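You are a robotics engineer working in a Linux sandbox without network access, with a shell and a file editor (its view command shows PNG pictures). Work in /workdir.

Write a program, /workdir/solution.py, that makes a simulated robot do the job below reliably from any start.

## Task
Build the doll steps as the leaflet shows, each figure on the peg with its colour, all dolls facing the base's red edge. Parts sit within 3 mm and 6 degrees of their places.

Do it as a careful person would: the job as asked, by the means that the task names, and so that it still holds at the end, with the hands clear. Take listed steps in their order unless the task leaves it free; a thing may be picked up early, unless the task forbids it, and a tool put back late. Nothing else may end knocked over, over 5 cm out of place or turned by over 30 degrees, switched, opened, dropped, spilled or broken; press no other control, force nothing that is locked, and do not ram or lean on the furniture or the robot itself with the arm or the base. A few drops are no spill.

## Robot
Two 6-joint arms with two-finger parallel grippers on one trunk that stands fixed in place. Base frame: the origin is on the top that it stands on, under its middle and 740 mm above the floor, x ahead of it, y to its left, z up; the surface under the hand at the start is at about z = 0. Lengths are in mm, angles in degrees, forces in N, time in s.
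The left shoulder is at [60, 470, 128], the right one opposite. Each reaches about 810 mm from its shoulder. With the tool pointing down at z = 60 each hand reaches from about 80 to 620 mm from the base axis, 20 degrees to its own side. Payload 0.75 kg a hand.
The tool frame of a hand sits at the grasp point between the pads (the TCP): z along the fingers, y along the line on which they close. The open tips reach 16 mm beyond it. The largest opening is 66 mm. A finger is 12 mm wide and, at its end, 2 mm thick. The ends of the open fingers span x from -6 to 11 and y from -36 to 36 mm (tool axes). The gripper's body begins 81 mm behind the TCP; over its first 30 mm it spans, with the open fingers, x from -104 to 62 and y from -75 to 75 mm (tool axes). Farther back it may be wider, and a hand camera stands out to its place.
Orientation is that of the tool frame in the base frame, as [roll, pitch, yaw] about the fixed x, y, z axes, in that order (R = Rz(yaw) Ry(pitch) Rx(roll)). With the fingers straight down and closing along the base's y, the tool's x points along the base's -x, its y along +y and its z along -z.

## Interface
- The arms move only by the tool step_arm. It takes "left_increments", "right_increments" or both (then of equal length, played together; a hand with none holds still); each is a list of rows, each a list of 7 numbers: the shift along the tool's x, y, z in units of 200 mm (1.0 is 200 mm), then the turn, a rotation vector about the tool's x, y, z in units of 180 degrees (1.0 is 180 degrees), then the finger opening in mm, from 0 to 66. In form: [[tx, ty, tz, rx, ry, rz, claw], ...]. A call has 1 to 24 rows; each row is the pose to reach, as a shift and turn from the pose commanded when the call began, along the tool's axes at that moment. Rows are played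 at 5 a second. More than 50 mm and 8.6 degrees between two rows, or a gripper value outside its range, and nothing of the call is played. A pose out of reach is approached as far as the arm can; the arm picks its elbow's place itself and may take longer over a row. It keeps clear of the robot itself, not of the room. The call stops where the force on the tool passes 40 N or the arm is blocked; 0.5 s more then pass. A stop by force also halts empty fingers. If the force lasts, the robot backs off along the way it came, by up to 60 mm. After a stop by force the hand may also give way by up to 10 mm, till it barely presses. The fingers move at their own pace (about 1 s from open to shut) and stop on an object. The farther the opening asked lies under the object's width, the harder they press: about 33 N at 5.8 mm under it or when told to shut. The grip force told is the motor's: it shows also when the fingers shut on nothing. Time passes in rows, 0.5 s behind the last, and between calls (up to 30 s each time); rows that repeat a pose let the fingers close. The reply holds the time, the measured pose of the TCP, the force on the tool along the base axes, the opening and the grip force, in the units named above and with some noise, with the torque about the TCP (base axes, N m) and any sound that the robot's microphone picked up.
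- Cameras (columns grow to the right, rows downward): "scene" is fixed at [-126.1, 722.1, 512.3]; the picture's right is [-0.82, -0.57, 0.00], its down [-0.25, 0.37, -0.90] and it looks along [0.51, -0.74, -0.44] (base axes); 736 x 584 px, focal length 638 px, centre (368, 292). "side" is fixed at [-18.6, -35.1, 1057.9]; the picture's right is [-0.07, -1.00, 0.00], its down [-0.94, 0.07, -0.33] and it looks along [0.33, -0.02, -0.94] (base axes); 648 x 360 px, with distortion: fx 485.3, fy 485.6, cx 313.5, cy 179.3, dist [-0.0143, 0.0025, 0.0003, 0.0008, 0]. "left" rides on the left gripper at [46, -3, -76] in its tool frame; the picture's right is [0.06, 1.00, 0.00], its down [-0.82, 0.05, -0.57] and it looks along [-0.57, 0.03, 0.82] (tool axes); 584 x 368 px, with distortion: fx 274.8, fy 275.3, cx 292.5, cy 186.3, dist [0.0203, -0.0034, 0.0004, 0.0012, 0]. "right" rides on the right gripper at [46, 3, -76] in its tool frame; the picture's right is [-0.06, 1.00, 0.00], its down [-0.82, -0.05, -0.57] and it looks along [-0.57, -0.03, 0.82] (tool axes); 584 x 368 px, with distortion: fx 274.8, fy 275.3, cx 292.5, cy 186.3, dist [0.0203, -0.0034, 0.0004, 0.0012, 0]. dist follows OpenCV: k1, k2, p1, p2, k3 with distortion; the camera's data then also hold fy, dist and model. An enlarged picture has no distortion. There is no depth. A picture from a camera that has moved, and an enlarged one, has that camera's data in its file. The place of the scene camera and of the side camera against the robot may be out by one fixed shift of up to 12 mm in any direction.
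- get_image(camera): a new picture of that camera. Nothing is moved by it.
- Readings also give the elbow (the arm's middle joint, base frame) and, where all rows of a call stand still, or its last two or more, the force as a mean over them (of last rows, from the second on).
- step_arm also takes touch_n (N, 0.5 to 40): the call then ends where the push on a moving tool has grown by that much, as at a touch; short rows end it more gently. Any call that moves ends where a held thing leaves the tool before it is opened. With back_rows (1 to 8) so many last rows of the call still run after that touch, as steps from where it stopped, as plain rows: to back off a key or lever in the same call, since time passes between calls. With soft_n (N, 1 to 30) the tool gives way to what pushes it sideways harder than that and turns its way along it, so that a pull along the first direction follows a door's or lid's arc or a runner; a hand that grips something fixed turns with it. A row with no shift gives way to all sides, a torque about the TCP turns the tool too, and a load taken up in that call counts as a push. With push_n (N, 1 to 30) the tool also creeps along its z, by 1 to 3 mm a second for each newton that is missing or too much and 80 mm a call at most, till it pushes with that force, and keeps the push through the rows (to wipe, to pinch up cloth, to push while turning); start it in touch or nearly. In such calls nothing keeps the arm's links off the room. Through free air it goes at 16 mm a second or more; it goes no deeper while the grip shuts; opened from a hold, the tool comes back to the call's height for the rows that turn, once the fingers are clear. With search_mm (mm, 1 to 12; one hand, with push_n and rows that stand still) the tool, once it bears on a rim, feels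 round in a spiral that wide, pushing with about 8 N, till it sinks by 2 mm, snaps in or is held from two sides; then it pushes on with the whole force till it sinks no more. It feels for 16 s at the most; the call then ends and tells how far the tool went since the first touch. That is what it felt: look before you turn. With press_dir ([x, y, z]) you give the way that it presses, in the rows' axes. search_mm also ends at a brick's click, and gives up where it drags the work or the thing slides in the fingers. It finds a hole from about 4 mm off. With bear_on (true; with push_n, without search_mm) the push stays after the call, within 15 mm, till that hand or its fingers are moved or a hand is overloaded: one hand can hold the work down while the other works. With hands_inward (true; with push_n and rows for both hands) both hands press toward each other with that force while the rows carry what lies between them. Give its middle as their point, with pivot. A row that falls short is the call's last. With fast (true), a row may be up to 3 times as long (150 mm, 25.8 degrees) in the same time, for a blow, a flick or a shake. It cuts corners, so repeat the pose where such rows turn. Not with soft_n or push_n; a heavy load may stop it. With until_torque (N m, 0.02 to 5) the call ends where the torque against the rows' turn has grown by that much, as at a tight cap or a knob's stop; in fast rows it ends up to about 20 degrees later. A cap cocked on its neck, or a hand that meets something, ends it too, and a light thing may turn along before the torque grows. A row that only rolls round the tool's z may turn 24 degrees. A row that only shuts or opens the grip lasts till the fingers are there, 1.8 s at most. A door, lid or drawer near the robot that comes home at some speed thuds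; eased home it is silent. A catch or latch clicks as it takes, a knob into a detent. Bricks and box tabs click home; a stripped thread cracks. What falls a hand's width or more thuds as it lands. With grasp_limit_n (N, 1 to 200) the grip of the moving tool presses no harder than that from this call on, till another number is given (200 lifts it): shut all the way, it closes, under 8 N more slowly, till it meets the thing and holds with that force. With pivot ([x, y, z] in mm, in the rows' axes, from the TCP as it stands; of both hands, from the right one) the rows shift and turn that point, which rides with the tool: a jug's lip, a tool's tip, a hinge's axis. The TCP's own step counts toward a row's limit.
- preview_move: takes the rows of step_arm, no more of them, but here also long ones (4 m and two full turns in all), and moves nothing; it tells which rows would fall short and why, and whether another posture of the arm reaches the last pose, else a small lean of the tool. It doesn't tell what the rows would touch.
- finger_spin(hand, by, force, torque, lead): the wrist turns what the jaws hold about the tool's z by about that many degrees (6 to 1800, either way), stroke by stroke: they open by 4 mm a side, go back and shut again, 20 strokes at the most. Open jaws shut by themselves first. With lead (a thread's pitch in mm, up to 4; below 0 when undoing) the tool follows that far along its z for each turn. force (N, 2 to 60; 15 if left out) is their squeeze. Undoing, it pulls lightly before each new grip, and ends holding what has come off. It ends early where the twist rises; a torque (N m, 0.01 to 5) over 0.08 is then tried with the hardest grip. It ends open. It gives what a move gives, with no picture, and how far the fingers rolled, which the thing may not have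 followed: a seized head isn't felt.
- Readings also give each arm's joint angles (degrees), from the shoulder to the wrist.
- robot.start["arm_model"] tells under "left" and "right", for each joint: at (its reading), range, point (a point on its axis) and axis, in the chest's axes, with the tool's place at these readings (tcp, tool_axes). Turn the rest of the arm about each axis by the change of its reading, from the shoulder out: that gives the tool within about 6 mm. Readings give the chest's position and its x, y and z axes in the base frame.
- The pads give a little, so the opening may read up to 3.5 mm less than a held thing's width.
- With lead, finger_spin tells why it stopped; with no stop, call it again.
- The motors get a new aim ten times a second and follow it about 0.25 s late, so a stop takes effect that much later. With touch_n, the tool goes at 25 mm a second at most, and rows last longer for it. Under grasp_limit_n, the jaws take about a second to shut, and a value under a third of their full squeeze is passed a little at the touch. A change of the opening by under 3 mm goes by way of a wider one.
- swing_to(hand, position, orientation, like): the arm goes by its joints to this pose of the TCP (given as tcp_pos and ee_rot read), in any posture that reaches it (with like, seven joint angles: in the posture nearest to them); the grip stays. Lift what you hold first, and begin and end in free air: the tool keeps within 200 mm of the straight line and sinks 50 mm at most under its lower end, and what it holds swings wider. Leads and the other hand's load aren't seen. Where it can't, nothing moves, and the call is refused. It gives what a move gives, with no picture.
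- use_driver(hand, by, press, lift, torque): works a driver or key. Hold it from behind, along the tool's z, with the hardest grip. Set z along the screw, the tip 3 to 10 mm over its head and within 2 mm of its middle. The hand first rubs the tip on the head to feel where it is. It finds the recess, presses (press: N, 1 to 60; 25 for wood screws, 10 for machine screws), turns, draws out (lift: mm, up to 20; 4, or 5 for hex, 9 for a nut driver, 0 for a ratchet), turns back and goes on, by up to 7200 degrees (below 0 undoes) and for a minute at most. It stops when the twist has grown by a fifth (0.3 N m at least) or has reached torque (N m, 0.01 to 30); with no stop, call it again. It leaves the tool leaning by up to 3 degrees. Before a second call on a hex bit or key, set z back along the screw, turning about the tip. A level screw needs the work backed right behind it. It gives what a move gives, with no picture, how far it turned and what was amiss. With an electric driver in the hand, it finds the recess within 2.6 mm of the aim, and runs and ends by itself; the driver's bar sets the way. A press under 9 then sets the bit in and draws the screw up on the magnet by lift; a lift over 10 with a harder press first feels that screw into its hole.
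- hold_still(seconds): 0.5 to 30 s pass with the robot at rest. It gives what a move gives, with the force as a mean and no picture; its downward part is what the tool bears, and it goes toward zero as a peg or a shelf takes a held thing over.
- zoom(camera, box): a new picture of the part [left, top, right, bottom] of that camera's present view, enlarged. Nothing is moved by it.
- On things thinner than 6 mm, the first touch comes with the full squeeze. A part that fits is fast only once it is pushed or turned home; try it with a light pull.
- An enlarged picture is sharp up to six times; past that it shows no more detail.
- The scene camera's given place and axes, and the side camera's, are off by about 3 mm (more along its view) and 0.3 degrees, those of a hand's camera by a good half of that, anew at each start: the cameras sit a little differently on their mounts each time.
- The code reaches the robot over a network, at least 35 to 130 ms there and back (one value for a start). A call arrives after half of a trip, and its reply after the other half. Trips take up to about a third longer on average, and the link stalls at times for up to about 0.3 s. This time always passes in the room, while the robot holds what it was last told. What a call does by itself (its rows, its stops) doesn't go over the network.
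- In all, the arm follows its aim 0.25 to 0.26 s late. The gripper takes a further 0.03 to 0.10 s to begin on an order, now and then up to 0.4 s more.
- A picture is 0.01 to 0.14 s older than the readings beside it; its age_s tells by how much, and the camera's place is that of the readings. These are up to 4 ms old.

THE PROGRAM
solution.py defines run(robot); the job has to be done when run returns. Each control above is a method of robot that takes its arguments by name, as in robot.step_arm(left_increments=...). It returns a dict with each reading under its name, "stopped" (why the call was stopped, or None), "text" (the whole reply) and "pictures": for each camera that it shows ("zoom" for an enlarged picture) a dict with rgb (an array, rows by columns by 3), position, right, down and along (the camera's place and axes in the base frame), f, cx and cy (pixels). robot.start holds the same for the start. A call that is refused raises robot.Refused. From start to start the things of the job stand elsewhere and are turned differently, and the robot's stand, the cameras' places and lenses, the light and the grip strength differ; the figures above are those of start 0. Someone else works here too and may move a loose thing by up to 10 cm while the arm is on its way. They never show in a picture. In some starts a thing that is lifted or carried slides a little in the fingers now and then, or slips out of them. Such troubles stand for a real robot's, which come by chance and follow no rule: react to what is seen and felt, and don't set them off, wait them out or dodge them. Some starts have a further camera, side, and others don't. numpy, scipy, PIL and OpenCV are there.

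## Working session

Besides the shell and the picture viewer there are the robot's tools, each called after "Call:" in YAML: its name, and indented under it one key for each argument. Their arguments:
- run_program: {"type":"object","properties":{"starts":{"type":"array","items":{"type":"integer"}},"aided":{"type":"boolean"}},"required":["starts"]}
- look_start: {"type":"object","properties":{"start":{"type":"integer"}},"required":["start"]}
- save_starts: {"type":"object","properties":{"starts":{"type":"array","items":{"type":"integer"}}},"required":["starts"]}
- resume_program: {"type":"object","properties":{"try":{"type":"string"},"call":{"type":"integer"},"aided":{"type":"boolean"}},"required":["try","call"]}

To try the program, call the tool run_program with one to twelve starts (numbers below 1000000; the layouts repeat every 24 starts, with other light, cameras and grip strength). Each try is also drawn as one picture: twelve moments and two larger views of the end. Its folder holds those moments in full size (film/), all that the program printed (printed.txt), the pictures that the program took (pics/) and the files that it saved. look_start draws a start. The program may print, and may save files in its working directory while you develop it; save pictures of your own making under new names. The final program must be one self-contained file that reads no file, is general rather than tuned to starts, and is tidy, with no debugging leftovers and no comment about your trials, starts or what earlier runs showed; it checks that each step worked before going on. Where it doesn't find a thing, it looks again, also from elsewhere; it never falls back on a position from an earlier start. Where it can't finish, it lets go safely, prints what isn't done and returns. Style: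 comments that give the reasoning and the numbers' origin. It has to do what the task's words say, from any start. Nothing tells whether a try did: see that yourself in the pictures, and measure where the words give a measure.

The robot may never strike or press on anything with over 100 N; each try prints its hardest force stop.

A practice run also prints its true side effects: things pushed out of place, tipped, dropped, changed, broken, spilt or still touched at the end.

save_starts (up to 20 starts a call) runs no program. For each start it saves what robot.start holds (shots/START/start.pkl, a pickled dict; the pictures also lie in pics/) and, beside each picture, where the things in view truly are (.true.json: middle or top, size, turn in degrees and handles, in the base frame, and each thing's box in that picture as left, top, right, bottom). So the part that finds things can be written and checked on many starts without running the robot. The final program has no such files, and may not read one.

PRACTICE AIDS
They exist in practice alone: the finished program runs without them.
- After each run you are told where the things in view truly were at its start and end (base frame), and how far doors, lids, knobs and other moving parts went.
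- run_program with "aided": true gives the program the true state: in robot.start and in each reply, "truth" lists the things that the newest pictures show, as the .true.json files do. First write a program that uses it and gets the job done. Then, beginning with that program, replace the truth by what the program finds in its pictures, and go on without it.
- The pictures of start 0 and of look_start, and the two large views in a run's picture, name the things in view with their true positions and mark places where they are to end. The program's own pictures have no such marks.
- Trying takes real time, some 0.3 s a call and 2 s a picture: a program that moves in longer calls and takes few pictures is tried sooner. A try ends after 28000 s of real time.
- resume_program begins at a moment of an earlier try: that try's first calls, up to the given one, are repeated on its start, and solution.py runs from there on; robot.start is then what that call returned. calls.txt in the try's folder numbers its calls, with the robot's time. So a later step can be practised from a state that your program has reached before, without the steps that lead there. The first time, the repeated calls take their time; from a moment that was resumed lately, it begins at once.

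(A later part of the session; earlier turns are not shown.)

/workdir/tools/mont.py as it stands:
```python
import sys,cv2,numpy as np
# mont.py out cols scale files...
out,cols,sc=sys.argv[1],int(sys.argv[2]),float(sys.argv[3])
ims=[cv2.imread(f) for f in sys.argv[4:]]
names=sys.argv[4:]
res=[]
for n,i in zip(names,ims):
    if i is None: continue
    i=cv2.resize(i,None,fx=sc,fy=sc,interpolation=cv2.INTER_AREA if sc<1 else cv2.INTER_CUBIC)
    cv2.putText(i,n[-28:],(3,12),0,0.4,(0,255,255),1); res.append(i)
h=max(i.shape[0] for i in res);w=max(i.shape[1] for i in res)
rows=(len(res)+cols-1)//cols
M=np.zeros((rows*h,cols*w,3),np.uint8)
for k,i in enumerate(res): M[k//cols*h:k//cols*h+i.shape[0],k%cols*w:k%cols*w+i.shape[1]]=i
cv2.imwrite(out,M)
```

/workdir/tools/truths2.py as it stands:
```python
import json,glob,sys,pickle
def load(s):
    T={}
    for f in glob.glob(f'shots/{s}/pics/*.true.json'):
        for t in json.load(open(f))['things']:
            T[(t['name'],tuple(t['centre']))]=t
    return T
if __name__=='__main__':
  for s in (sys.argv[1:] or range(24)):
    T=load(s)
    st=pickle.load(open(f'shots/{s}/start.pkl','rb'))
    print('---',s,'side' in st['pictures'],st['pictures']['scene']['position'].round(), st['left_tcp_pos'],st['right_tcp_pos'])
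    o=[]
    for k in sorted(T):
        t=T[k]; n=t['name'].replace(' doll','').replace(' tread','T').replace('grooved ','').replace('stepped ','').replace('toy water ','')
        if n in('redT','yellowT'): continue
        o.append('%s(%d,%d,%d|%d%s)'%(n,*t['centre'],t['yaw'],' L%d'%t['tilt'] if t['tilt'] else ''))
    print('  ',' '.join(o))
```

View /workdir/view/a.png

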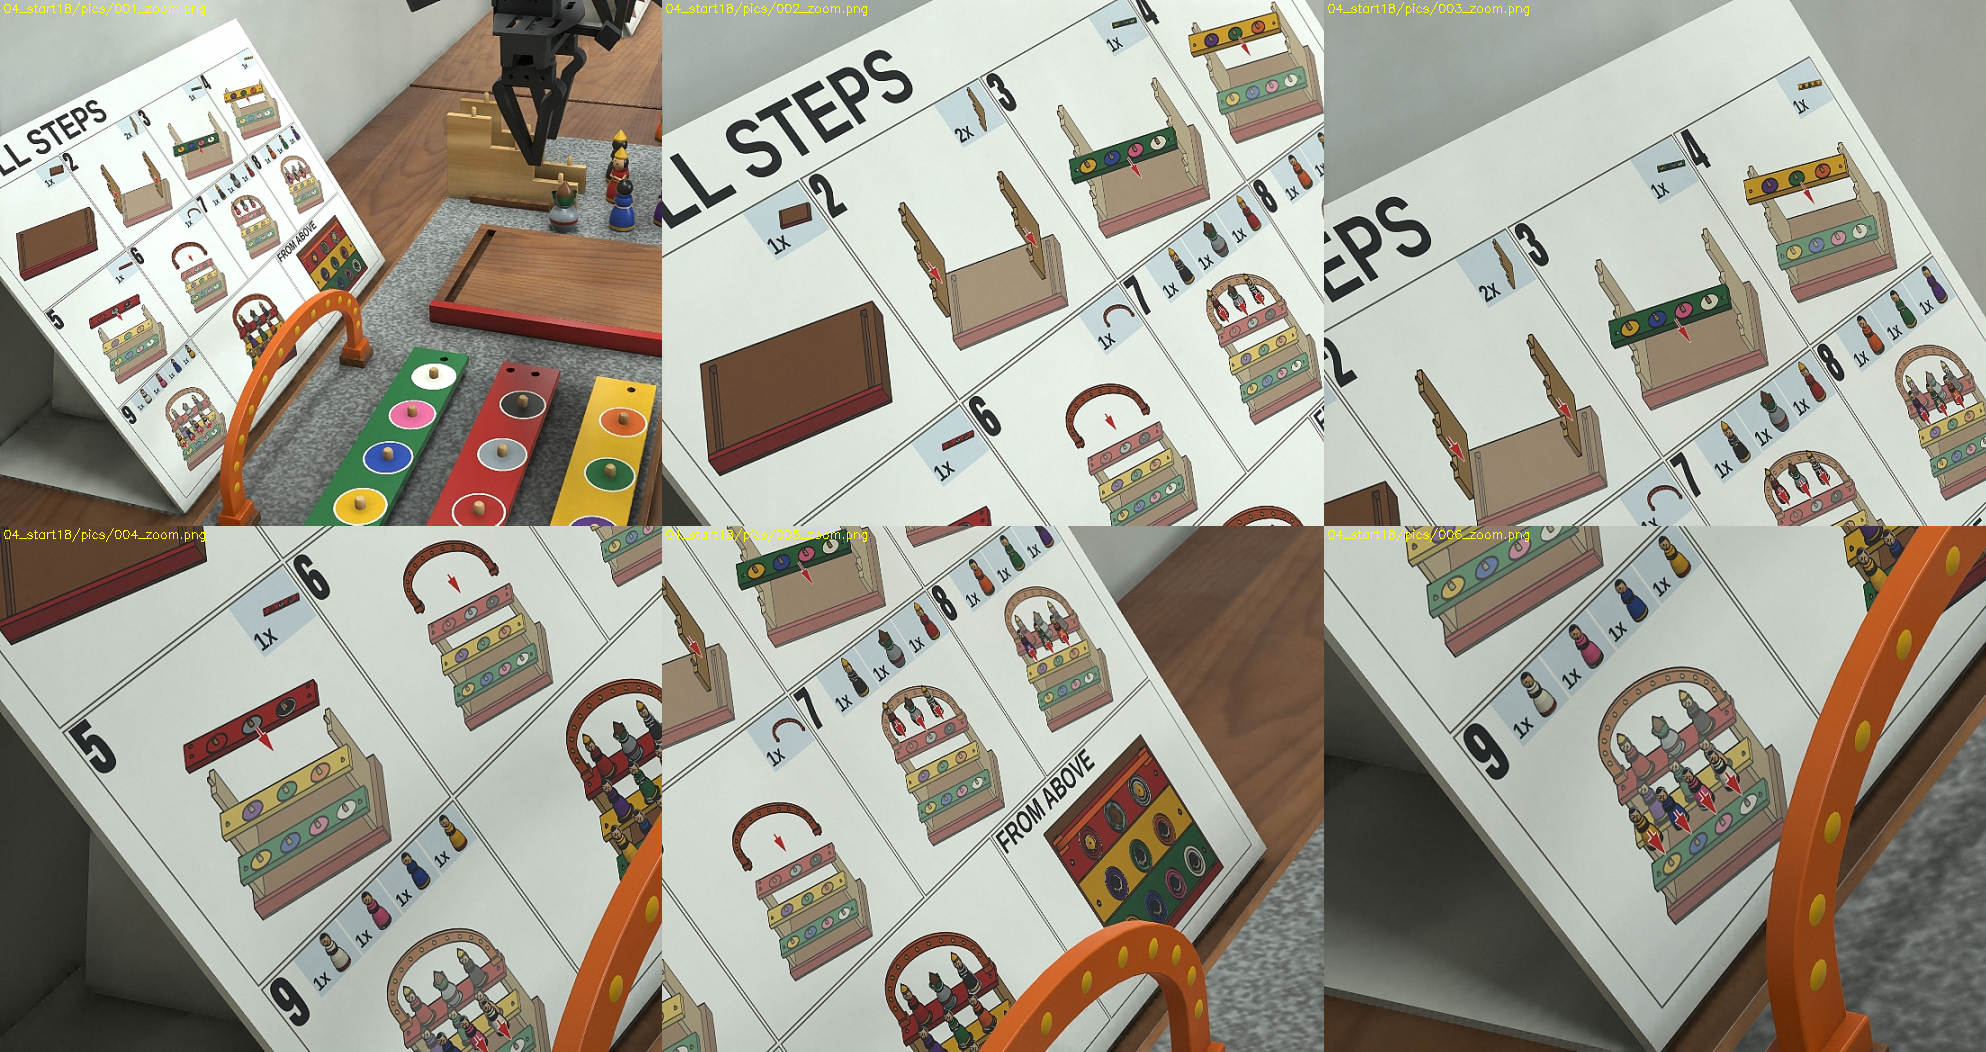

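View /workdir/view/b.png

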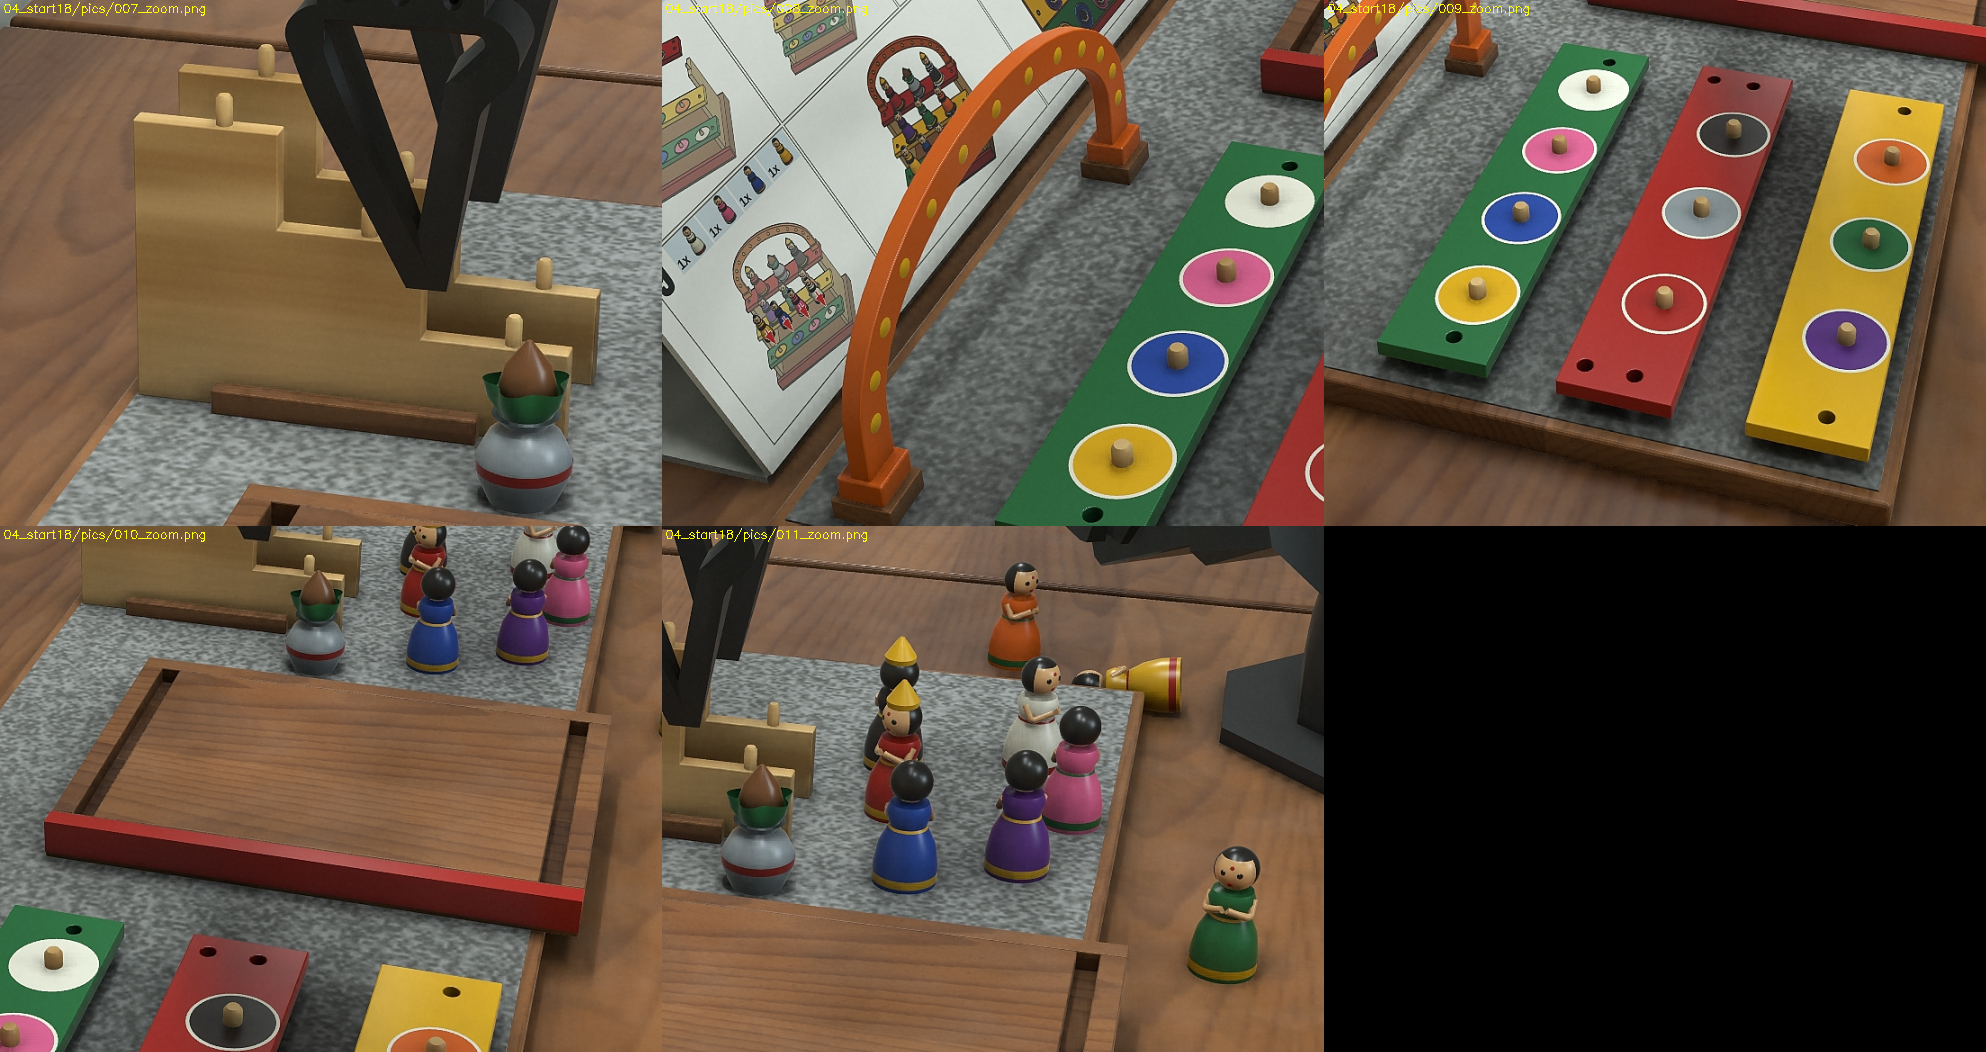

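```bash
cd /workdir
cat > tools/kin.py <<'E'
import numpy as np
from scipy.spatial.transform import Rotation as Rot
def Rz(a): c,s=np.cos(a),np.sin(a); return np.array([[c,-s,0],[s,c,0],[0,0,1.]])
def Ry(a): c,s=np.cos(a),np.sin(a); return np.array([[c,0,s],[0,1.,0],[-s,0,c]])
def Rx(a): c,s=np.cos(a),np.sin(a); return np.array([[1.,0,0],[0,c,-s],[0,s,c]])
def T_(R,p):
    T=np.eye(4);T[:3,:3]=R;T[:3,3]=p;return T
def inv(T): return T_(T[:3,:3].T,-T[:3,:3].T@T[:3,3])
def rd(r,h): return T_(Rot.from_euler('xyz',r[h+'_ee_rot'],degrees=True).as_matrix(),r[h+'_tcp_pos'])
SG={'left':np.array([-1,1,1,-1,1,-1]),'right':np.ones(6)}
def jq(r,h): return np.radians(np.array(r[h+'_joint angles'])[[0,1,3,4,5,6]])*SG[h]
L1=np.hypot(300,59.55);A1=np.arctan2(59.55,300);L2=300.;L3=199.7
def sh(h): return np.array([60,470. if h=='left' else -470.,128.])
def fk(h,q):
    R=Rz(q[0]);p=sh(h)+R@Ry(q[1]+A1)@[0,0,L1];R=R@Ry(q[1]+q[2]);p=p+R@[0,0,L2]
    R=R@Rz(q[3])@Ry(q[4])@Rz(q[5]);return T_(R,p+R@[0,0,L3])
def ik(h,T):
    w=T[:3,3]-L3*T[:3,2]-sh(h);q0=np.arctan2(w[1],w[0]);r=np.hypot(w[0],w[1]);d=np.linalg.norm(w)
    c=(d*d-L1*L1-L2*L2)/(2*L1*L2)
    if abs(c)>1: return None
    e=np.arccos(c);a=np.arctan2(r,w[2])-np.arctan2(L2*np.sin(e),L1+L2*np.cos(e))
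    q1=a-A1;q2=e+A1;M=(Rz(q0)@Ry(q1+q2)).T@T[:3,:3]
    return np.array([q0,q1,q2,np.arctan2(M[1,2],M[0,2]),np.arccos(np.clip(M[2,2],-1,1)),np.arctan2(M[2,1],-M[2,0])])
def row(T0,T,g):
    D=inv(T0)@T;return list(D[:3,3]/200)+list(Rot.from_matrix(D[:3,:3]).as_rotvec()/np.pi)+[g]
def down(p,yaw=0,tilt=0,tdir=0):
    "tool down, yaw about z; then tilted by tilt so that it points toward heading tdir"
    yaw,tilt,tdir=np.radians([yaw,tilt,tdir])
    return T_(Rz(tdir)@Ry(-tilt)@Rz(-tdir)@Rz(yaw)@Ry(np.pi),p)
E
cat > solution.py <<'E'
import sys,time,pickle
sys.path.insert(0,'/workdir/tools')
from kin import *
np.set_printoptions(precision=2,suppress=True,linewidth=200)
def run(robot):
    log=[]
    def show(tag,r,h,T):
        q=jq(r,h);qc=ik(h,T);M=rd(r,h);F=fk(h,q)
        print(tag,'t',r['time'],r['stopped'],'dp',M[:3,3]-T[:3,3],'dq',np.degrees(q-qc),'fkerr',F[:3,3]-M[:3,3],'F',r[h+'_contact_force'])
        log.append((tag,h,T,{k:v for k,v in r.items() if k!='pictures'}))
    r=robot.preview_move(right_increments=[[0,0,0,0,0,0,66],[-3,0,0,0,0,0,66]]);print(r['text'],list(r))
    h='right';T=down([300,-250,200])
    t=time.time();r=robot.swing_to(hand=h,position=list(T[:3,3]),orientation=[180,0,180]);print(r['text'],list(r),time.time()-t);show('swing',r,h,T)
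    t=time.time();r=robot.hold_still(seconds=1);show('hold',r,h,T);print(time.time()-t)
    for ax in range(3):
        for s in [1]*6+[-1]*10+[1]*4:
            N=T.copy();N[ax,3]+=s
            t=time.time();r=robot.step_arm(right_increments=[row(T,N,66)]);T=N;show('ax%d %+d'%(ax,s),r,h,T)
        print(time.time()-t,list(r.get('pictures',{})))
    print(r['text'])
    t=time.time();r=robot.get_image(camera='right');print(time.time()-t,r['text'],list(r))
    t=time.time();r=robot.zoom(camera='right',box=[146,92,438,276]);print(time.time()-t,{k:(v if k!='rgb' else v.shape) for k,v in r['pictures']['zoom'].items()})
    t=time.time();r=robot.zoom(camera='right',box=[0,0,584,368]);print(time.time()-t,{k:(v if k!='rgb' else v.shape) for k,v in r['pictures']['zoom'].items()})
    t=time.time();r=robot.zoom(camera='right',box=[200,0,300,368]);print(time.time()-t,{k:(v if k!='rgb' else v.shape) for k,v in r['pictures']['zoom'].items()})
    pickle.dump(log,open('log.pkl','wb'))
E
```

```text
(no output)
```

Call:
run_program:
  starts: [0]

```text
start 0: the program ran to its end; ended at 51 s after 67 calls; force stops 0; side effects: none; picture: runs/005_start0/film.png
truly, at the start (base frame, mm): grooved base middle [342.0, 3.0, 28.0], turned -90.0 degrees; stepped side middle [433.0, -183.0, 78.0], turned -90.0 degrees; stepped side middle [432.0, -238.0, 78.0], turned -90.0 degrees; green tread middle [411.0, 298.0, 35.0], turned -90.0 degrees; yellow doll middle [185.0, 59.0, 30.0], turned 30.0 degrees; blue doll middle [248.0, -283.0, 48.0], turned -171.0 degrees; pink doll middle [465.0, -418.0, 48.0], turned -117.0 degrees; white doll middle [148.0, -77.0, 30.0], turned 142.0 degrees; yellow tread middle [243.0, 299.0, 35.0], turned -90.0 degrees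; purple doll middle [319.0, -422.0, 48.0], turned -26.0 degrees; green doll middle [157.0, -197.0, 12.0], turned 64.0 degrees; orange doll middle [509.0, 26.0, 48.0], turned -141.0 degrees; red tread middle [327.0, 298.0, 35.0], turned -90.0 degrees; red doll middle [187.0, -462.0, 35.0], turned -176.0 degrees; toy water pot middle [124.0, -231.0, 13.0], turned -96.0 degrees; black doll middle [130.0, -149.0, 35.0], turned 120.0 degrees
truly, at the end (base frame, mm): grooved base middle [342.0, 3.0, 28.0], turned -90.0 degrees; stepped side middle [433.0, -183.0, 78.0], turned -90.0 degrees; stepped side middle [432.0, -238.0, 78.0], turned -90.0 degrees; green tread middle [411.0, 298.0, 35.0], turned -90.0 degrees; yellow doll middle [185.0, 59.0, 30.0], turned 30.0 degrees; blue doll middle [248.0, -283.0, 48.0], turned -171.0 degrees; pink doll middle [465.0, -418.0, 48.0], turned -117.0 degrees; white doll middle [148.0, -77.0, 30.0], turned 142.0 degrees; yellow tread middle [243.0, 299.0, 35.0], turned -90.0 degrees; purple doll middle [319.0, -422.0, 48.0], turned -26.0 degrees; green doll middle [157.0, -197.0, 12.0], turned 64.0 degrees; orange doll middle [509.0, 26.0, 48.0], turned -141.0 degrees; red tread middle [327.0, 298.0, 35.0], turned -90.0 degrees; red doll middle [187.0, -462.0, 35.0], turned -176.0 degrees; toy water pot middle [124.0, -231.0, 13.0], turned -96.0 degrees; black doll middle [130.0, -149.0, 35.0], turned 120.0 degrees
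 1.5, 2.1]
ax2 -1 t 45.8 None dp [ 0.3 -0.7 -4.3] dq [-0.11  0.75 -0.03 -0.1   0.28 -0.21] fkerr [ 0.37 -0.    0.21] F [2.3, 1.5, 1.4]
ax2 -1 t 46.5 None dp [ 0.7 -0.2 -3.8] dq [-0.11  0.73 -0.1  -0.1   0.17 -0.21] fkerr [ 0.44 -0.08  0.18] F [0.5, 1.2, 1.9]
ax2 -1 t 47.3 None dp [ 0.6 -0.3 -3.4] dq [-0.11  0.7  -0.06 -0.1   0.26 -0.21] fkerr [ 0.18 -0.31 -0.25] F [1.1, 1.0, 1.1]
ax2 +1 t 48.1 None dp [ 0.5 -0.3 -4.5] dq [-0.01  0.73  0.1  -0.1   0.07 -0.21] fkerr [-0.1   0.11 -0.15] F [0.3, -0.3, 0.8]
ax2 +1 t 48.9 None dp [ 0.3 -0.5 -5.6] dq [-0.01  0.75  0.27 -0.1  -0.02 -0.21] fkerr [-0.16  0.08 -0.05] F [1.0, 0.5, -0.4]
ax2 +1 t 49.7 None dp [ 0.2 -0.6 -6.5] dq [-0.01  0.77  0.44 -0.1  -0.21 -0.21] fkerr [-0.06  0.18 -0.15] F [0.1, -0.5, -1.1]
ax2 +1 t 50.5 None dp [-0.3 -1.  -7.4] dq [-0.01  0.79  0.61 -0.1  -0.2  -0.21] fkerr [-0.07  0.11 -0.23] F [-0.7, -1.0, -2.0]
1.0156078338623047 []
time: 50.5
left_tcp_pos: [342.4, 81.9, 232.0]
left_ee_rot: [179.1, -0.7, 179.7]
left_contact_force: [0.4, -0.5, 0.7]
left_wrist_torque: [0.02, 0.01, -0.01]
left_grip_width: 66.1
left_grasp_force: 0.0
left_joint angles: [54.0, 27.5, 0.0, 50.1, 0.1, 103.6, 53.6]
left_elbow: [172.0, 315.0, 366.9]
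right_tcp_pos: [299.7, -251.0, 192.6]
right_ee_rot: [-179.1, -0.8, -179.9]
right_contact_force: [-0.7, -1.0, -2.0]
right_wrist_torque: [0.06, -0.03, 0.0]
right_grip_width: 66.1
right_grasp_force: 0.2
right_joint angles: [42.5, -5.3, 0.0, 103.0, -0.1, 83.5, 42.3]
right_elbow: [82.9, -449.1, 432.0]
right joints allow a turn about the tool's z of: [130.0, -210.0]
chest position: [0.0, 0.1, 127.9]
chest axes: [[1.0, 0.0, 0.0], [0.0, 1.0, 0.0], [0.0, 0.0, 1.0]]
0.6660678386688232 taken ['stopped', 'text', 'taken', 'pictures']
0.585935115814209 {'position': array([ 253.5, -247.7,  268.7]), 'right': array([ 0.06,  1.  , -0.02]), 'down': array([ 0.83, -0.04,  0.56]), 'along': array([ 0.56, -0.05, -0.83]), 'f': 552.6, 'cx': 293.4, 'cy': 190.7, 'age_s': 0.031, 'rgb': (372, 584, 3)}
0.5349819660186768 {'position': array([ 253.5, -247.7,  268.7]), 'right': array([ 0.06,  1.  , -0.02]), 'down': array([ 0.83, -0.04,  0.56]), 'along': array([ 0.56, -0.05, -0.83]), 'f': 279.8, 'cx': 293.4, 'cy': 187.9, 'age_s': 0.045, 'rgb': (372, 584, 3)}
0.5703182220458984 {'position': array([ 253.5, -247.7,  268.7]), 'right': array([ 0.06,  1.  , -0.02]), 'down': array([ 0.83, -0.04,  0.56]), 'along': array([ 0.56, -0.05, -0.83]), 'f': 280.8, 'cx': 295.8, 'cy': 188.4, 'age_s': 0.035, 'rgb': (372, 584, 3)}
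```

```bash
cd /workdir; cat runs/005_start0/printed.txt | cut -c1-260
```

```text
right hand would fall short: row 2 (row 2: joint 5 at its end (1 is at the shoulder); short by 440.0 mm and 0.0 degrees; no clear posture reaches the last pose from here) ['stopped', 'text', 'right hand would fall short', 'pictures']
time: 1.4
left_tcp_pos: [342.4, 81.6, 232.1]
left_ee_rot: [179.2, -0.6, 179.7]
left_contact_force: [-0.4, 1.1, -0.8]
left_wrist_torque: [-0.07, -0.07, 0.02]
left_grip_width: 66.1
left_grasp_force: 0.0
left_joint angles: [54.0, 27.4, 0.0, 50.2, 0.1, 103.5, 53.6]
left_elbow: [172.0, 315.8, 367.2]
right_tcp_pos: [300.0, -249.1, 193.2]
right_ee_rot: [-179.1, -0.8, -179.9]
right_contact_force: [2.9, 2.9, 0.7]
right_wrist_torque: [-0.12, 0.01, -0.01]
right_grip_width: 66.1
right_grasp_force: 0.2
right_joint angles: [42.7, -5.0, 0.0, 102.5, -0.1, 83.7, 42.6]
right_elbow: [84.2, -448.0, 432.0]
chest position: [0.0, 0.1, 127.9]
chest axes: [[1.0, 0.0, 0.0], [0.0, 1.0, 0.0], [0.0, 0.0, 1.0]] ['stopped', 'text', 'time', 'left_tcp_pos', 'left_ee_rot', 'left_contact_force', 'left_wrist_torque', 'left_grip_width', 'left_grasp_force', 'left_joint angles', 'left_elbow', 'right_tcp_pos', 'ri
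swing t 1.4 None dp [ 0.   0.9 -6.8] dq [ 0.19  1.09  0.11 -0.1   0.    0.09] fkerr [0.13 0.22 0.03] F [2.9, 2.9, 0.7]
hold t 3.0 None dp [ 0.3  0.5 -7.1] dq [ 0.09  0.99  0.21 -0.1  -0.1  -0.11] fkerr [0.08 0.07 0.39] F [3.6, 2.8, 0.7]
0.7628657817840576
ax0 +1 t 3.8 None dp [-0.8  0.4 -7.1] dq [ 0.21  0.85  0.46 -0.1  -0.11  0.01] fkerr [-0.12 -0.11 -0.13] F [3.4, 3.9, 0.6]
ax0 +1 t 4.6 None dp [-1.3 -0.2 -7. ] dq [ 0.23  0.71  0.61 -0.1  -0.13  0.03] fkerr [-0.24  0.07 -0.23] F [3.5, 3.1, -0.1]
ax0 +1 t 5.3 None dp [-1.8 -0.7 -7.2] dq [ 0.14  0.58  0.76  0.   -0.14 -0.06] fkerr [-0.21 -0.01 -0.03] F [1.3, 1.6, 0.4]
ax0 +1 t 6.1 None dp [-2.3 -1.2 -7.2] dq [ 0.16  0.44  0.91  0.   -0.15 -0.14] fkerr [-0.32  0.07 -0.03] F [0.8, 0.5, -0.6]
ax0 +1 t 6.9 None dp [-3.  -1.3 -7.1] dq [ 0.18  0.3   1.07  0.   -0.17 -0.02] fkerr [-0.24 -0.26 -0.13] F [-1.3, 0.4, -0.4]
ax0 +1 t 7.7 None dp [-2.6 -1.9 -6.1] dq [ 0.09  0.16  1.02  0.   -0.28 -0.11] fkerr [-0.    0.29 -0.11] F [-1.9, -1.5, -1.6]
ax0 -1 t 8.5 None dp [-1.4 -1.9 -6. ] dq [-0.02  0.3   0.87  0.   -0.27 -0.22] fkerr [-0.2   0.29 -0.21] F [0.4, -0.3, -0.7]
ax0 -1 t 9.3 None dp [-0.4 -1.9 -5.9] dq [-0.14  0.44  0.71  0.   -0.25 -0.34] fkerr [-0.2   0.29 -0.31] F [0.4, -1.1, -0.6]
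ax0 -1 t 10.1 None dp [ 0.3 -1.5 -5.9] dq [-0.16  0.58  0.56  0.   -0.24 -0.36] fkerr [-0.28  0.31 -0.31] F [0.7, -0.2, -0.3]
ax0 -1 t 10.8 None dp [ 1.3 -1.5 -5.9] dq [-0.27  0.71  0.41  0.   -0.23 -0.47] fkerr [-0.28  0.31 -0.31] F [1.9, 1.7, 0.5]
ax0 -1 t 11.6 None dp [ 1.1 -1.2 -6.6] dq [-0.29  0.75  0.36  0.   -0.21 -0.49] fkerr [0.14 0.08 0.45] F [2.7, 2.8, 0.6]
ax0 -1 t 12.4 None dp [ 0.4 -1.4 -7.9] dq [-0.21  0.89  0.61  0.   -0.2  -0.41] fkerr [-0.16  0.   -0.3 ] F [2.8, 1.9, 0.6]
ax0 -1 t 13.2 None dp [ 0.6 -1.2 -8.2] dq [-0.23  0.93  0.56  0.   -0.29 -0.43] fkerr [0.12 0.1  0.05] F [4.5, 3.1, 1.3]
ax0 -1 t 14.0 None dp [ 0.4 -0.7 -8.5] dq [-0.15  0.96  0.61  0.   -0.37 -0.35] fkerr [ 0.11  0.02 -0.12] F [3.6, 3.7, 0.5]
ax0 -1 t 14.8 None dp [ 1.3 -0.8 -8.5] dq [-0.27  1.1   0.46  0.   -0.36 -0.47] fkerr [ 0.21  0.12 -0.12] F [2.1, 2.4, 0.9]
ax0 -1 t 15.6 None dp [ 1.7 -0.2 -8. ] dq [-0.19  1.04  0.31  0.   -0.35 -0.39] fkerr [-0.12  0.2   0.51] F [3.5, 2.2, 0.5]
ax0 +1 t 16.3 None dp [ 0.4  0.  -7.9] dq [-0.07  0.9   0.56  0.   -0.36 -0.27] fkerr [-0.13 -0.28 -0.1 ] F [1.8, 2.4, -0.3]
ax0 +1 t 17.1 None dp [-0.6 -0.1 -7.9] dq [ 0.05  0.76  0.71  0.   -0.37 -0.15] fkerr [-0.13 -0.18 -0.1 ] F [1.6, 0.3, 0.6]
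ax0 +1 t 17.9 None dp [-1.3 -0.4 -7.8] dq [ 0.07  0.63  0.86  0.   -0.39 -0.03] fkerr [-0.04 -0.3  -0.2 ] F [1.2, 0.0, -1.2]
ax0 +1 t 18.7 None dp [-1.9 -0.6 -7.5] dq [ 0.09  0.49  1.01  0.   -0.4  -0.01] fkerr [-0.06 -0.51 -0.5 ] F [-0.3, 0.7, -0.3]
0.6354296207427979 []
ax1 +1 t 19.5 None dp [-1.9 -1.6 -7.4] dq [-0.04  0.36  1.05  0.   -0.41 -0.14] fkerr [ 0.25 -0.23 -0.09] F [-0.2, -0.9, -1.2]
ax1 +1 t 20.3 None dp [-0.9 -2.1 -5.5] dq [-0.17  0.24  0.89  0.   -0.32 -0.27] fkerr [-0.09 -0.12 -0.44] F [-2.1, -1.9, -1.4]
ax1 +1 t 21.1 None dp [-0.8 -3.1 -5.4] dq [-0.3   0.11  0.92  0.   -0.34 -0.4 ] fkerr [ 0.12  0.17 -0.03] F [-1.8, -2.5, -1.8]
ax1 +1 t 22.0 None dp [-0.8 -3.1 -4.9] dq [-0.33  0.08  0.86  0.   -0.25 -0.43] fkerr [ 0.17 -0.01 -0.06] F [-2.4, -2.9, -1.7]
ax1 +1 t 22.8 None dp [-1.1 -2.8 -5.1] dq [-0.25  0.26  0.8   0.   -0.06 -0.35] fkerr [ 0.05 -0.15 -0.53] F [-2.4, -2.2, -2.2]
ax1 +1 t 23.6 None dp [-0.6 -2.5 -5.5] dq [-0.18  0.33  0.65  0.    0.03 -0.38] fkerr [-0.4   0.15  0.28] F [-1.8, -1.2, -2.0]
ax1 -1 t 24.4 None dp [-0.5 -1.5 -5.4] dq [-0.05  0.46  0.5   0.    0.04 -0.25] fkerr [-0.5   0.15  0.18] F [-1.0, -1.4, 0.2]
ax1 -1 t 25.2 None dp [-0.5 -0.4 -5.4] dq [ 0.07  0.58  0.36  0.    0.05 -0.13] fkerr [-0.5   0.05  0.18] F [0.1, -0.5, 0.6]
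ax1 -1 t 26.0 None dp [-0.5  0.5 -5.4] dq [0.2  0.71 0.22 0.   0.06 0.  ] fkerr [-0.5   0.15  0.18] F [-0.2, 0.6, 0.2]
ax1 -1 t 26.9 None dp [-0.2  1.  -5.5] dq [0.13 0.84 0.09 0.   0.08 0.03] fkerr [-0.02 -0.18  0.28] F [2.3, 1.5, 0.7]
ax1 -1 t 27.7 None dp [ 0.   1.1 -6.5] dq [ 0.16  0.96  0.15  0.    0.09 -0.04] fkerr [-0.44 -0.27  0.25] F [1.6, 2.3, 0.5]
ax1 -1 t 28.5 None dp [ 0.6  0.3 -6.8] dq [-0.01  1.09  0.11  0.    0.1  -0.11] fkerr [-0.19 -0.    0.04] F [2.8, 3.1, -0.5]
ax1 -1 t 29.3 None dp [ 0.8  0.9 -6.7] dq [ 0.02  1.22 -0.03  0.    0.11 -0.18] fkerr [-0.   -0.02 -0.06] F [2.6, 3.0, 0.3]
ax1 -1 t 30.1 None dp [ 0.7  1.8 -6.7] dq [ 0.15  1.34 -0.16  0.    0.12 -0.05] fkerr [ 0.1   0.08 -0.06] F [2.7, 3.2, 0.5]
ax1 -1 t 30.9 None dp [ 0.4  1.7 -8. ] dq [ 0.18  1.47  0.    0.    0.13 -0.02] fkerr [-0.15 -0.09 -0.29] F [3.1, 3.3, 1.8]
ax1 -1 t 31.6 None dp [ 0.2  1.4 -8.4] dq [0.21 1.39 0.06 0.   0.14 0.01] fkerr [-0.35  0.08  0.23] F [3.1, 3.3, 2.0]
ax1 +1 t 32.4 None dp [ 0.2  0.4 -8.4] dq [ 0.08  1.27  0.2   0.    0.03 -0.12] fkerr [-0.1   0.31  0.22] F [1.6, 1.2, 0.4]
ax1 +1 t 33.2 None dp [ 0.2 -0.6 -8.3] dq [-0.05  1.14  0.34  0.    0.02 -0.25] fkerr [-0.1   0.31  0.12] F [0.2, 0.5, 0.1]
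ax1 +1 t 34.0 None dp [ 0.2 -1.6 -8.2] dq [-0.18  1.02  0.47  0.    0.01 -0.38] fkerr [-0.1   0.31  0.02] F [-0.3, 0.2, -1.4]
ax1 +1 t 34.8 None dp [-0.2 -1.3 -7.5] dq [-0.11  0.89  0.51  0.    0.   -0.31] fkerr [-0.15  0.13 -0.17] F [-0.7, -1.6, -2.3]
0.5048222541809082 []
ax2 +1 t 35.6 None dp [-0.3 -1.4 -8.3] dq [-0.11  0.91  0.58  0.   -0.09 -0.31] fkerr [0.   0.28 0.15] F [0.3, -0.9, -2.1]
ax2 +1 t 36.4 None dp [-0.5 -1.4 -8.4] dq [-0.11  0.93  0.65  0.    0.02 -0.31] fkerr [-0.26 -0.14 -0.22] F [-0.9, -1.1, -2.1]
ax2 +1 t 37.1 None dp [ 0.1 -1.4 -8.1] dq [-0.11  0.95  0.52  0.   -0.07 -0.31] fkerr [-0.2   0.46  0.02] F [-0.7, -1.9, -2.3]
ax2 +1 t 37.9 None dp [-0.2 -1.5 -8.4] dq [-0.11  0.97  0.59  0.    0.04 -0.31] fkerr [-0.36  0.13 -0.14] F [-0.2, -0.7, -1.7]
ax2 +1 t 38.7 None dp [-0.2 -1.5 -9.3] dq [-0.11  0.98  0.77  0.   -0.15 -0.31] fkerr [-0.36  0.13 -0.24] F [-0.9, -2.2, -1.9]
ax2 +1 t 39.5 None dp [-0.3 -1.5 -9. ] dq [-0.11  1.    0.64  0.   -0.04 -0.31] fkerr [-0.12  0.26  0.02] F [0.6, -1.4, -2.4]
ax2 -1 t 40.3 None dp [-0.2 -1.3 -7.6] dq [-0.11  0.98  0.47  0.    0.15 -0.31] fkerr [-0.22  0.06 -0.38] F [-1.0, -0.8, -2.2]
ax2 -1 t 41.0 None dp [ 0.2 -1.  -6.5] dq [-0.11  0.97  0.19  0.    0.24 -0.31] fkerr [-0.06  0.27  0.02] F [0.0, 0.3, 0.4]
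ax2 -1 t 41.8 None dp [ 0.8 -0.6 -5.5] dq [-0.11  0.85  0.12  0.    0.23 -0.31] fkerr [-0.54 -0.01  0.06] F [1.6, 0.9, 1.2]
ax2 -1 t 42.6 None dp [ 0.7 -0.6 -4.5] dq [-0.11  0.83 -0.05  0.    0.42 -0.31] fkerr [-0.44 -0.01  0.06] F [1.0, 1.2, 0.2]
ax2 -1 t 43.4 None dp [ 0.5 -0.9 -4.7] dq [-0.11  0.81 -0.02  0.    0.41 -0.31] fkerr [-0.33  0.2   0.22] F [3.1, 2.7, 0.6]
ax2 -1 t 44.2 None dp [ 0.3 -0.8 -4.9] dq [-0.11  0.79  0.01  0.    0.4  -0.31] fkerr [-0.23  0.02  0.38] F [2.2, 1.9, 1.2]
ax2 -1 t 45.0 None dp [ 0.6 -0.5 -4.4] dq [-0.11  0.77 -0.06  0.    0.29 -0.31] fkerr [-0.06  0.14  0.35] F [2.9, 1.5, 2.1]
ax2 -1 t 45.8 None dp [ 0.3 -0.7 -4.3] dq [-0.11  0.75 -0.03 -0.1   0.28 -0.21] fkerr [ 0.37 -0.    0.21] F [2.3, 1.5, 1.4]
ax2 -1 t 46.5 None dp [ 0.7 -0.2 -3.8] dq [-0.11  0.73 -0.1  -0.1   0.17 -0.21] fkerr [ 0.44 -0.08  0.18] F [0.5, 1.2, 1.9]
ax2 -1 t 47.3 None dp [ 0.6 -0.3 -3.4] dq [-0.11  0.7  -0.06 -0.1   0.26 -0.21] fkerr [ 0.18 -0.31 -0.25] F [1.1, 1.0, 1.1]
ax2 +1 t 48.1 None dp [ 0.5 -0.3 -4.5] dq [-0.01  0.73  0.1  -0.1   0.07 -0.21] fkerr [-0.1   0.11 -0.15] F [0.3, -0.3, 0.8]
ax2 +1 t 48.9 None dp [ 0.3 -0.5 -5.6] dq [-0.01  0.75  0.27 -0.1  -0.02 -0.21] fkerr [-0.16  0.08 -0.05] F [1.0, 0.5, -0.4]
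ax2 +1 t 49.7 None dp [ 0.2 -0.6 -6.5] dq [-0.01  0.77  0.44 -0.1  -0.21 -0.21] fkerr [-0.06  0.18 -0.15] F [0.1, -0.5, -1.1]
ax2 +1 t 50.5 None dp [-0.3 -1.  -7.4] dq [-0.01  0.79  0.61 -0.1  -0.2  -0.21] fkerr [-0.07  0.11 -0.23] F [-0.7, -1.0, -2.0]
1.0156078338623047 []
time: 50.5
left_tcp_pos: [342.4, 81.9, 232.0]
left_ee_rot: [179.1, -0.7, 179.7]
left_contact_force: [0.4, -0.5, 0.7]
left_wrist_torque: [0.02, 0.01, -0.01]
left_grip_width: 66.1
left_grasp_force: 0.0
left_joint angles: [54.0, 27.5, 0.0, 50.1, 0.1, 103.6, 53.6]
left_elbow: [172.0, 315.0, 366.9]
right_tcp_pos: [299.7, -251.0, 192.6]
right_ee_rot: [-179.1, -0.8, -179.9]
right_contact_force: [-0.7, -1.0, -2.0]
right_wrist_torque: [0.06, -0.03, 0.0]
right_grip_width: 66.1
right_grasp_force: 0.2
right_joint angles: [42.5, -5.3, 0.0, 103.0, -0.1, 83.5, 42.3]
right_elbow: [82.9, -449.1, 432.0]
right joints allow a turn about the tool's z of: [130.0, -210.0]
chest position: [0.0, 0.1, 127.9]
chest axes: [[1.0, 0.0, 0.0], [0.0, 1.0, 0.0], [0.0, 0.0, 1.0]]
0.6660678386688232 taken ['stopped', 'text', 'taken', 'pictures']
0.585935115814209 {'position': array([ 253.5, -247.7,  268.7]), 'right': array([ 0.06,  1.  , -0.02]), 'down': array([ 0.83, -0.04,  0.56]), 'along': array([ 0.56, -0.05, -0.83]), 'f': 552.6, 'cx': 293.4, 'cy': 190.7, 'age_s': 0.031, 'rgb': (372, 584, 3)}
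0.5349819660186768 {'position': array([ 253.5, -247.7,  268.7]), 'right': array([ 0.06,  1.  , -0.02]), 'down': array([ 0.83, -0.04,  0.56]), 'along': array([ 0.56, -0.05, -0.83]), 'f': 279.8, 'cx': 293.4, 'cy': 187.9, 'age_s': 0.045, 'rgb': (372, 584, 3)}
0.5703182220458984 {'position': array([ 253.5, -247.7,  268.7]), 'right': array([ 0.06,  1.  , -0.02]), 'down': array([ 0.83, -0.04,  0.56]), 'along': array([ 0.56, -0.05, -0.83]), 'f': 280.8, 'cx': 295.8, 'cy': 188.4, 'age_s': 0.035, 'rgb': (372, 584, 3)}
```

```bash
cd /workdir; cat > solution.py <<'E'
import sys,time,pickle
sys.path.insert(0,'/workdir/tools')
from kin import *
np.set_printoptions(precision=2,suppress=True,linewidth=200)
def run(robot):
    log=[]
    def sw(h,T):
        assert ik(h,T) is not None,T
        try: r=robot.swing_to(hand=h,position=list(T[:3,3]),orientation=list(Rot.from_matrix(T[:3,:3]).as_euler('xyz',degrees=True)))
        except robot.Refused as e: print('refused',T[:3,3],e);return
        if r['stopped']: print(r['stopped'])
        return r
    def view(h,p,yaw,tilt=0,tdir=None,zooms=()):
        T=down(p,yaw,tilt,yaw if tdir is None else tdir)
        if ik(h,T) is None: print('unreach',p);return
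        r=sw(h,T)
        if r is None: return
        r=robot.hold_still(seconds=0.5)
        ps=[robot.get_image(camera=h)['pictures'][h]]
        for z in zooms: ps.append(robot.zoom(camera=h,box=z)['pictures']['zoom'])
        log.append((h,T,{k:v for k,v in r.items() if k!='pictures'},ps))
    Z=[[146,0,438,184]]
    sw('left',down([250,400,280],0))
    view('right',[330,-120,250],60)
    view('right',[300,-60,130],90,zooms=Z)
    view('right',[250,-100,120],0,zooms=Z)
    view('right',[250,-20,110],0,zooms=Z)
    view('right',[300,-120,190],0,zooms=Z)
    view('right',[420,-200,200],0,zooms=Z)
    view('right',[420,-300,170],90,30,zooms=Z)
    view('right',[420,-280,190],90,0,zooms=Z)
    view('right',[400,-130,200],-90,20,zooms=Z)
    view('right',[300,-210,150],0,30,zooms=Z)
    view('right',[230,-290,130],90,20,zooms=Z)
    view('right',[150,-200,130],90,30,zooms=Z)
    view('right',[300,-300,300],0)
    view('right',[200,-300,300],90)
    sw('right',down([250,-350,280],0))
    view('left',[250,290,250],0)
    view('left',[200,290,130],0,zooms=Z)
    view('left',[290,290,130],0,zooms=Z)
    view('left',[330,290,130],0,40,zooms=Z)
    view('left',[380,380,120],0,30,zooms=Z)
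    view('left',[380,200,120],0,30,zooms=Z)
    view('left',[310,420,120],-90,10,zooms=Z)
    view('left',[310,170,120],-90,10,zooms=Z)
    view('left',[310,100,120],-90,10,zooms=Z)
    view('left',[250,100,120],0,0,zooms=Z)
    view('left',[280,100,250],-40,0,zooms=Z)
    pickle.dump(log,open('log.pkl','wb'))
E
```

```text
(no output)
```

Call:
run_program:
  starts: [14,15]

```text
start 14: the program ran to its end; ended at 73 s after 98 calls; force stops 0; side effects: none; picture: runs/006_start14/film.png
truly, at the start (base frame, mm): grooved base middle [329.0, -2.0, 28.0], turned -90.0 degrees; stepped side middle [421.0, -187.0, 78.0], turned -90.0 degrees; stepped side middle [421.0, -242.0, 78.0], turned -90.0 degrees; green tread middle [395.0, 293.0, 35.0], turned -90.0 degrees; yellow doll middle [233.0, -438.0, 25.0], turned -172.0 degrees; blue doll middle [330.0, -453.0, 30.0], turned -103.0 degrees; pink doll middle [530.0, -286.0, 30.0], turned 74.0 degrees; white doll middle [145.0, -142.0, 30.0], turned -10.0 degrees; yellow tread middle [227.0, 293.0, 35.0], turned -90.0 degrees; purple doll middle [153.0, -10.0, 30.0], turned -69.0 degrees; green doll middle [431.0, -418.0, 48.0], turned -86.0 degrees; orange doll middle [135.0, -317.0, 30.0], turned -146.0 degrees; red tread middle [311.0, 293.0, 35.0], turned -90.0 degrees; red doll middle [553.0, -68.0, 35.0], turned -140.0 degrees; toy water pot middle [164.0, -88.0, 30.0], turned 29.0 degrees; black doll middle [249.0, -269.0, 53.0], turned 125.0 degrees
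truly, at the end (base frame, mm): grooved base middle [329.0, -2.0, 28.0], turned -90.0 degrees; stepped side middle [421.0, -187.0, 78.0], turned -90.0 degrees; stepped side middle [421.0, -242.0, 78.0], turned -90.0 degrees; green tread middle [395.0, 293.0, 35.0], turned -90.0 degrees; yellow doll middle [233.0, -438.0, 25.0], turned -172.0 degrees; blue doll middle [330.0, -453.0, 30.0], turned -103.0 degrees; pink doll middle [530.0, -286.0, 30.0], turned 74.0 degrees; white doll middle [145.0, -142.0, 30.0], turned -10.0 degrees; yellow tread middle [227.0, 293.0, 35.0], turned -90.0 degrees; purple doll middle [153.0, -10.0, 30.0], turned -69.0 degrees; green doll middle [431.0, -418.0, 48.0], turned -86.0 degrees; orange doll middle [135.0, -317.0, 30.0], turned -146.0 degrees; red tread middle [311.0, 293.0, 35.0], turned -90.0 degrees; red doll middle [553.0, -68.0, 35.0], turned -140.0 degrees; toy water pot middle [164.0, -88.0, 30.0], turned 29.0 degrees; black doll middle [249.0, -269.0, 53.0], turned 125.0 degrees

start 15: the program ran to its end; ended at 81 s after 98 calls; force stops 0; side effects: none; picture: runs/006_start15/film.png
truly, at the start (base frame, mm): grooved base middle [329.0, -2.0, 28.0], turned -90.0 degrees; stepped side middle [421.0, -187.0, 78.0], turned -90.0 degrees; stepped side middle [421.0, -242.0, 78.0], turned -90.0 degrees; green tread middle [395.0, 293.0, 35.0], turned -90.0 degrees; yellow doll middle [406.0, -485.0, 12.0], turned -163.0 degrees; blue doll middle [531.0, -110.0, 30.0], turned 83.0 degrees; pink doll middle [272.0, -308.0, 48.0], turned 21.0 degrees; white doll middle [476.0, -115.0, 48.0], turned -18.0 degrees; yellow tread middle [227.0, 293.0, 35.0], turned -90.0 degrees; purple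 doll middle [371.0, -381.0, 48.0], turned -36.0 degrees; green doll middle [462.0, -305.0, 48.0], turned -60.0 degrees; orange doll middle [471.0, -43.0, 48.0], turned 119.0 degrees; red tread middle [311.0, 293.0, 35.0], turned -90.0 degrees; red doll middle [196.0, -81.0, 53.0], turned -121.0 degrees; toy water pot middle [150.0, -140.0, 30.0], turned -122.0 degrees; black doll middle [495.0, -385.0, 53.0], turned 51.0 degrees
truly, at the end (base frame, mm): grooved base middle [329.0, -2.0, 28.0], turned -90.0 degrees; stepped side middle [421.0, -187.0, 78.0], turned -90.0 degrees; stepped side middle [421.0, -242.0, 78.0], turned -90.0 degrees; green tread middle [395.0, 293.0, 35.0], turned -90.0 degrees; yellow doll middle [406.0, -485.0, 12.0], turned -163.0 degrees; blue doll middle [531.0, -110.0, 30.0], turned 83.0 degrees; pink doll middle [272.0, -308.0, 48.0], turned 21.0 degrees; white doll middle [476.0, -115.0, 48.0], turned -18.0 degrees; yellow tread middle [227.0, 293.0, 35.0], turned -90.0 degrees; purple doll middle [371.0, -381.0, 48.0], turned -36.0 degrees; green doll middle [398.0, -336.0, 48.0], turned -57.0 degrees; orange doll middle [471.0, -43.0, 48.0], turned 119.0 degrees; red tread middle [311.0, 293.0, 35.0], turned -90.0 degrees; red doll middle [196.0, -81.0, 53.0], turned -121.0 degrees; toy water pot middle [150.0, -140.0, 30.0], turned -122.0 degrees; black doll middle [495.0, -385.0, 53.0], turned 51.0 degrees
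```

```bash
cd /workdir; ls runs; ls -la --time-style=full-iso runs/*start14 runs/*start15 | grep -E "solution|log"; ls runs/*start14/pics | grep png | tr '\n' ' '
```

```text
003_start5
004_start18
005_start0
006_start14
006_start15
-rw-r--r-- 1 agent agent 29874607 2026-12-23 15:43:27.776118285 +0000 log.pkl
-rw-r--r-- 1 agent agent     2157 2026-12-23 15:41:59.688822484 +0000 solution.py
-rw-r--r-- 1 agent agent 29874566 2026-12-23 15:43:34.756118618 +0000 log.pkl
-rw-r--r-- 1 agent agent     2157 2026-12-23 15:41:59.281509697 +0000 solution.py
000_left.png 000_right.png 000_scene.png 000_side.png 004_right.png 008_right.png 009_zoom.png 012_right.png 013_zoom.png 017_right.png 018_zoom.png 021_right.png 022_zoom.png 026_right.png 027_zoom.png 030_right.png 031_zoom.png 035_right.png 036_zoom.png 039_right.png 040_zoom.png 044_right.png 045_zoom.png 048_right.png 049_zoom.png 053_right.png 054_zoom.png 057_right.png 061_right.png 065_left.png 069_left.png 070_zoom.png 073_left.png 074_zoom.png 078_left.png 079_zoom.png 082_left.png 083_zoom.png 087_left.png 088_zoom.png 091_left.png 093_zoom.png 096_left.png 097_zoom.png 100_left.png 101_zoom.png 105_left.png 106_zoom.png 109_left.png 110_zoom.png 
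```

```bash
cd /workdir; cat > tools/ex.py <<'E'
import pickle,sys,cv2,os
def ex(run):
    L=pickle.load(open(f'runs/{run}/log.pkl','rb'))
    os.makedirs(f'view/{run}',exist_ok=True)
    for i,(h,T,r,ps) in enumerate(L):
        for j,p in enumerate(ps): cv2.imwrite(f'view/{run}/{i:02d}_{j}.png',p['rgb'][...,::-1])
ex(sys.argv[1])
E
python3 tools/ex.py 006_start14;python3 tools/ex.py 006_start15; python3 tools/mont.py view/a.png 3 1 view/006_start14/0?_0.png view/006_start14/1[0-3]_0.png;  python3 tools/mont.py view/b.png 3 1 view/006_start14/1[4-9]_0.png view/006_start14/2?_0.png
```

```text
(no output)
```

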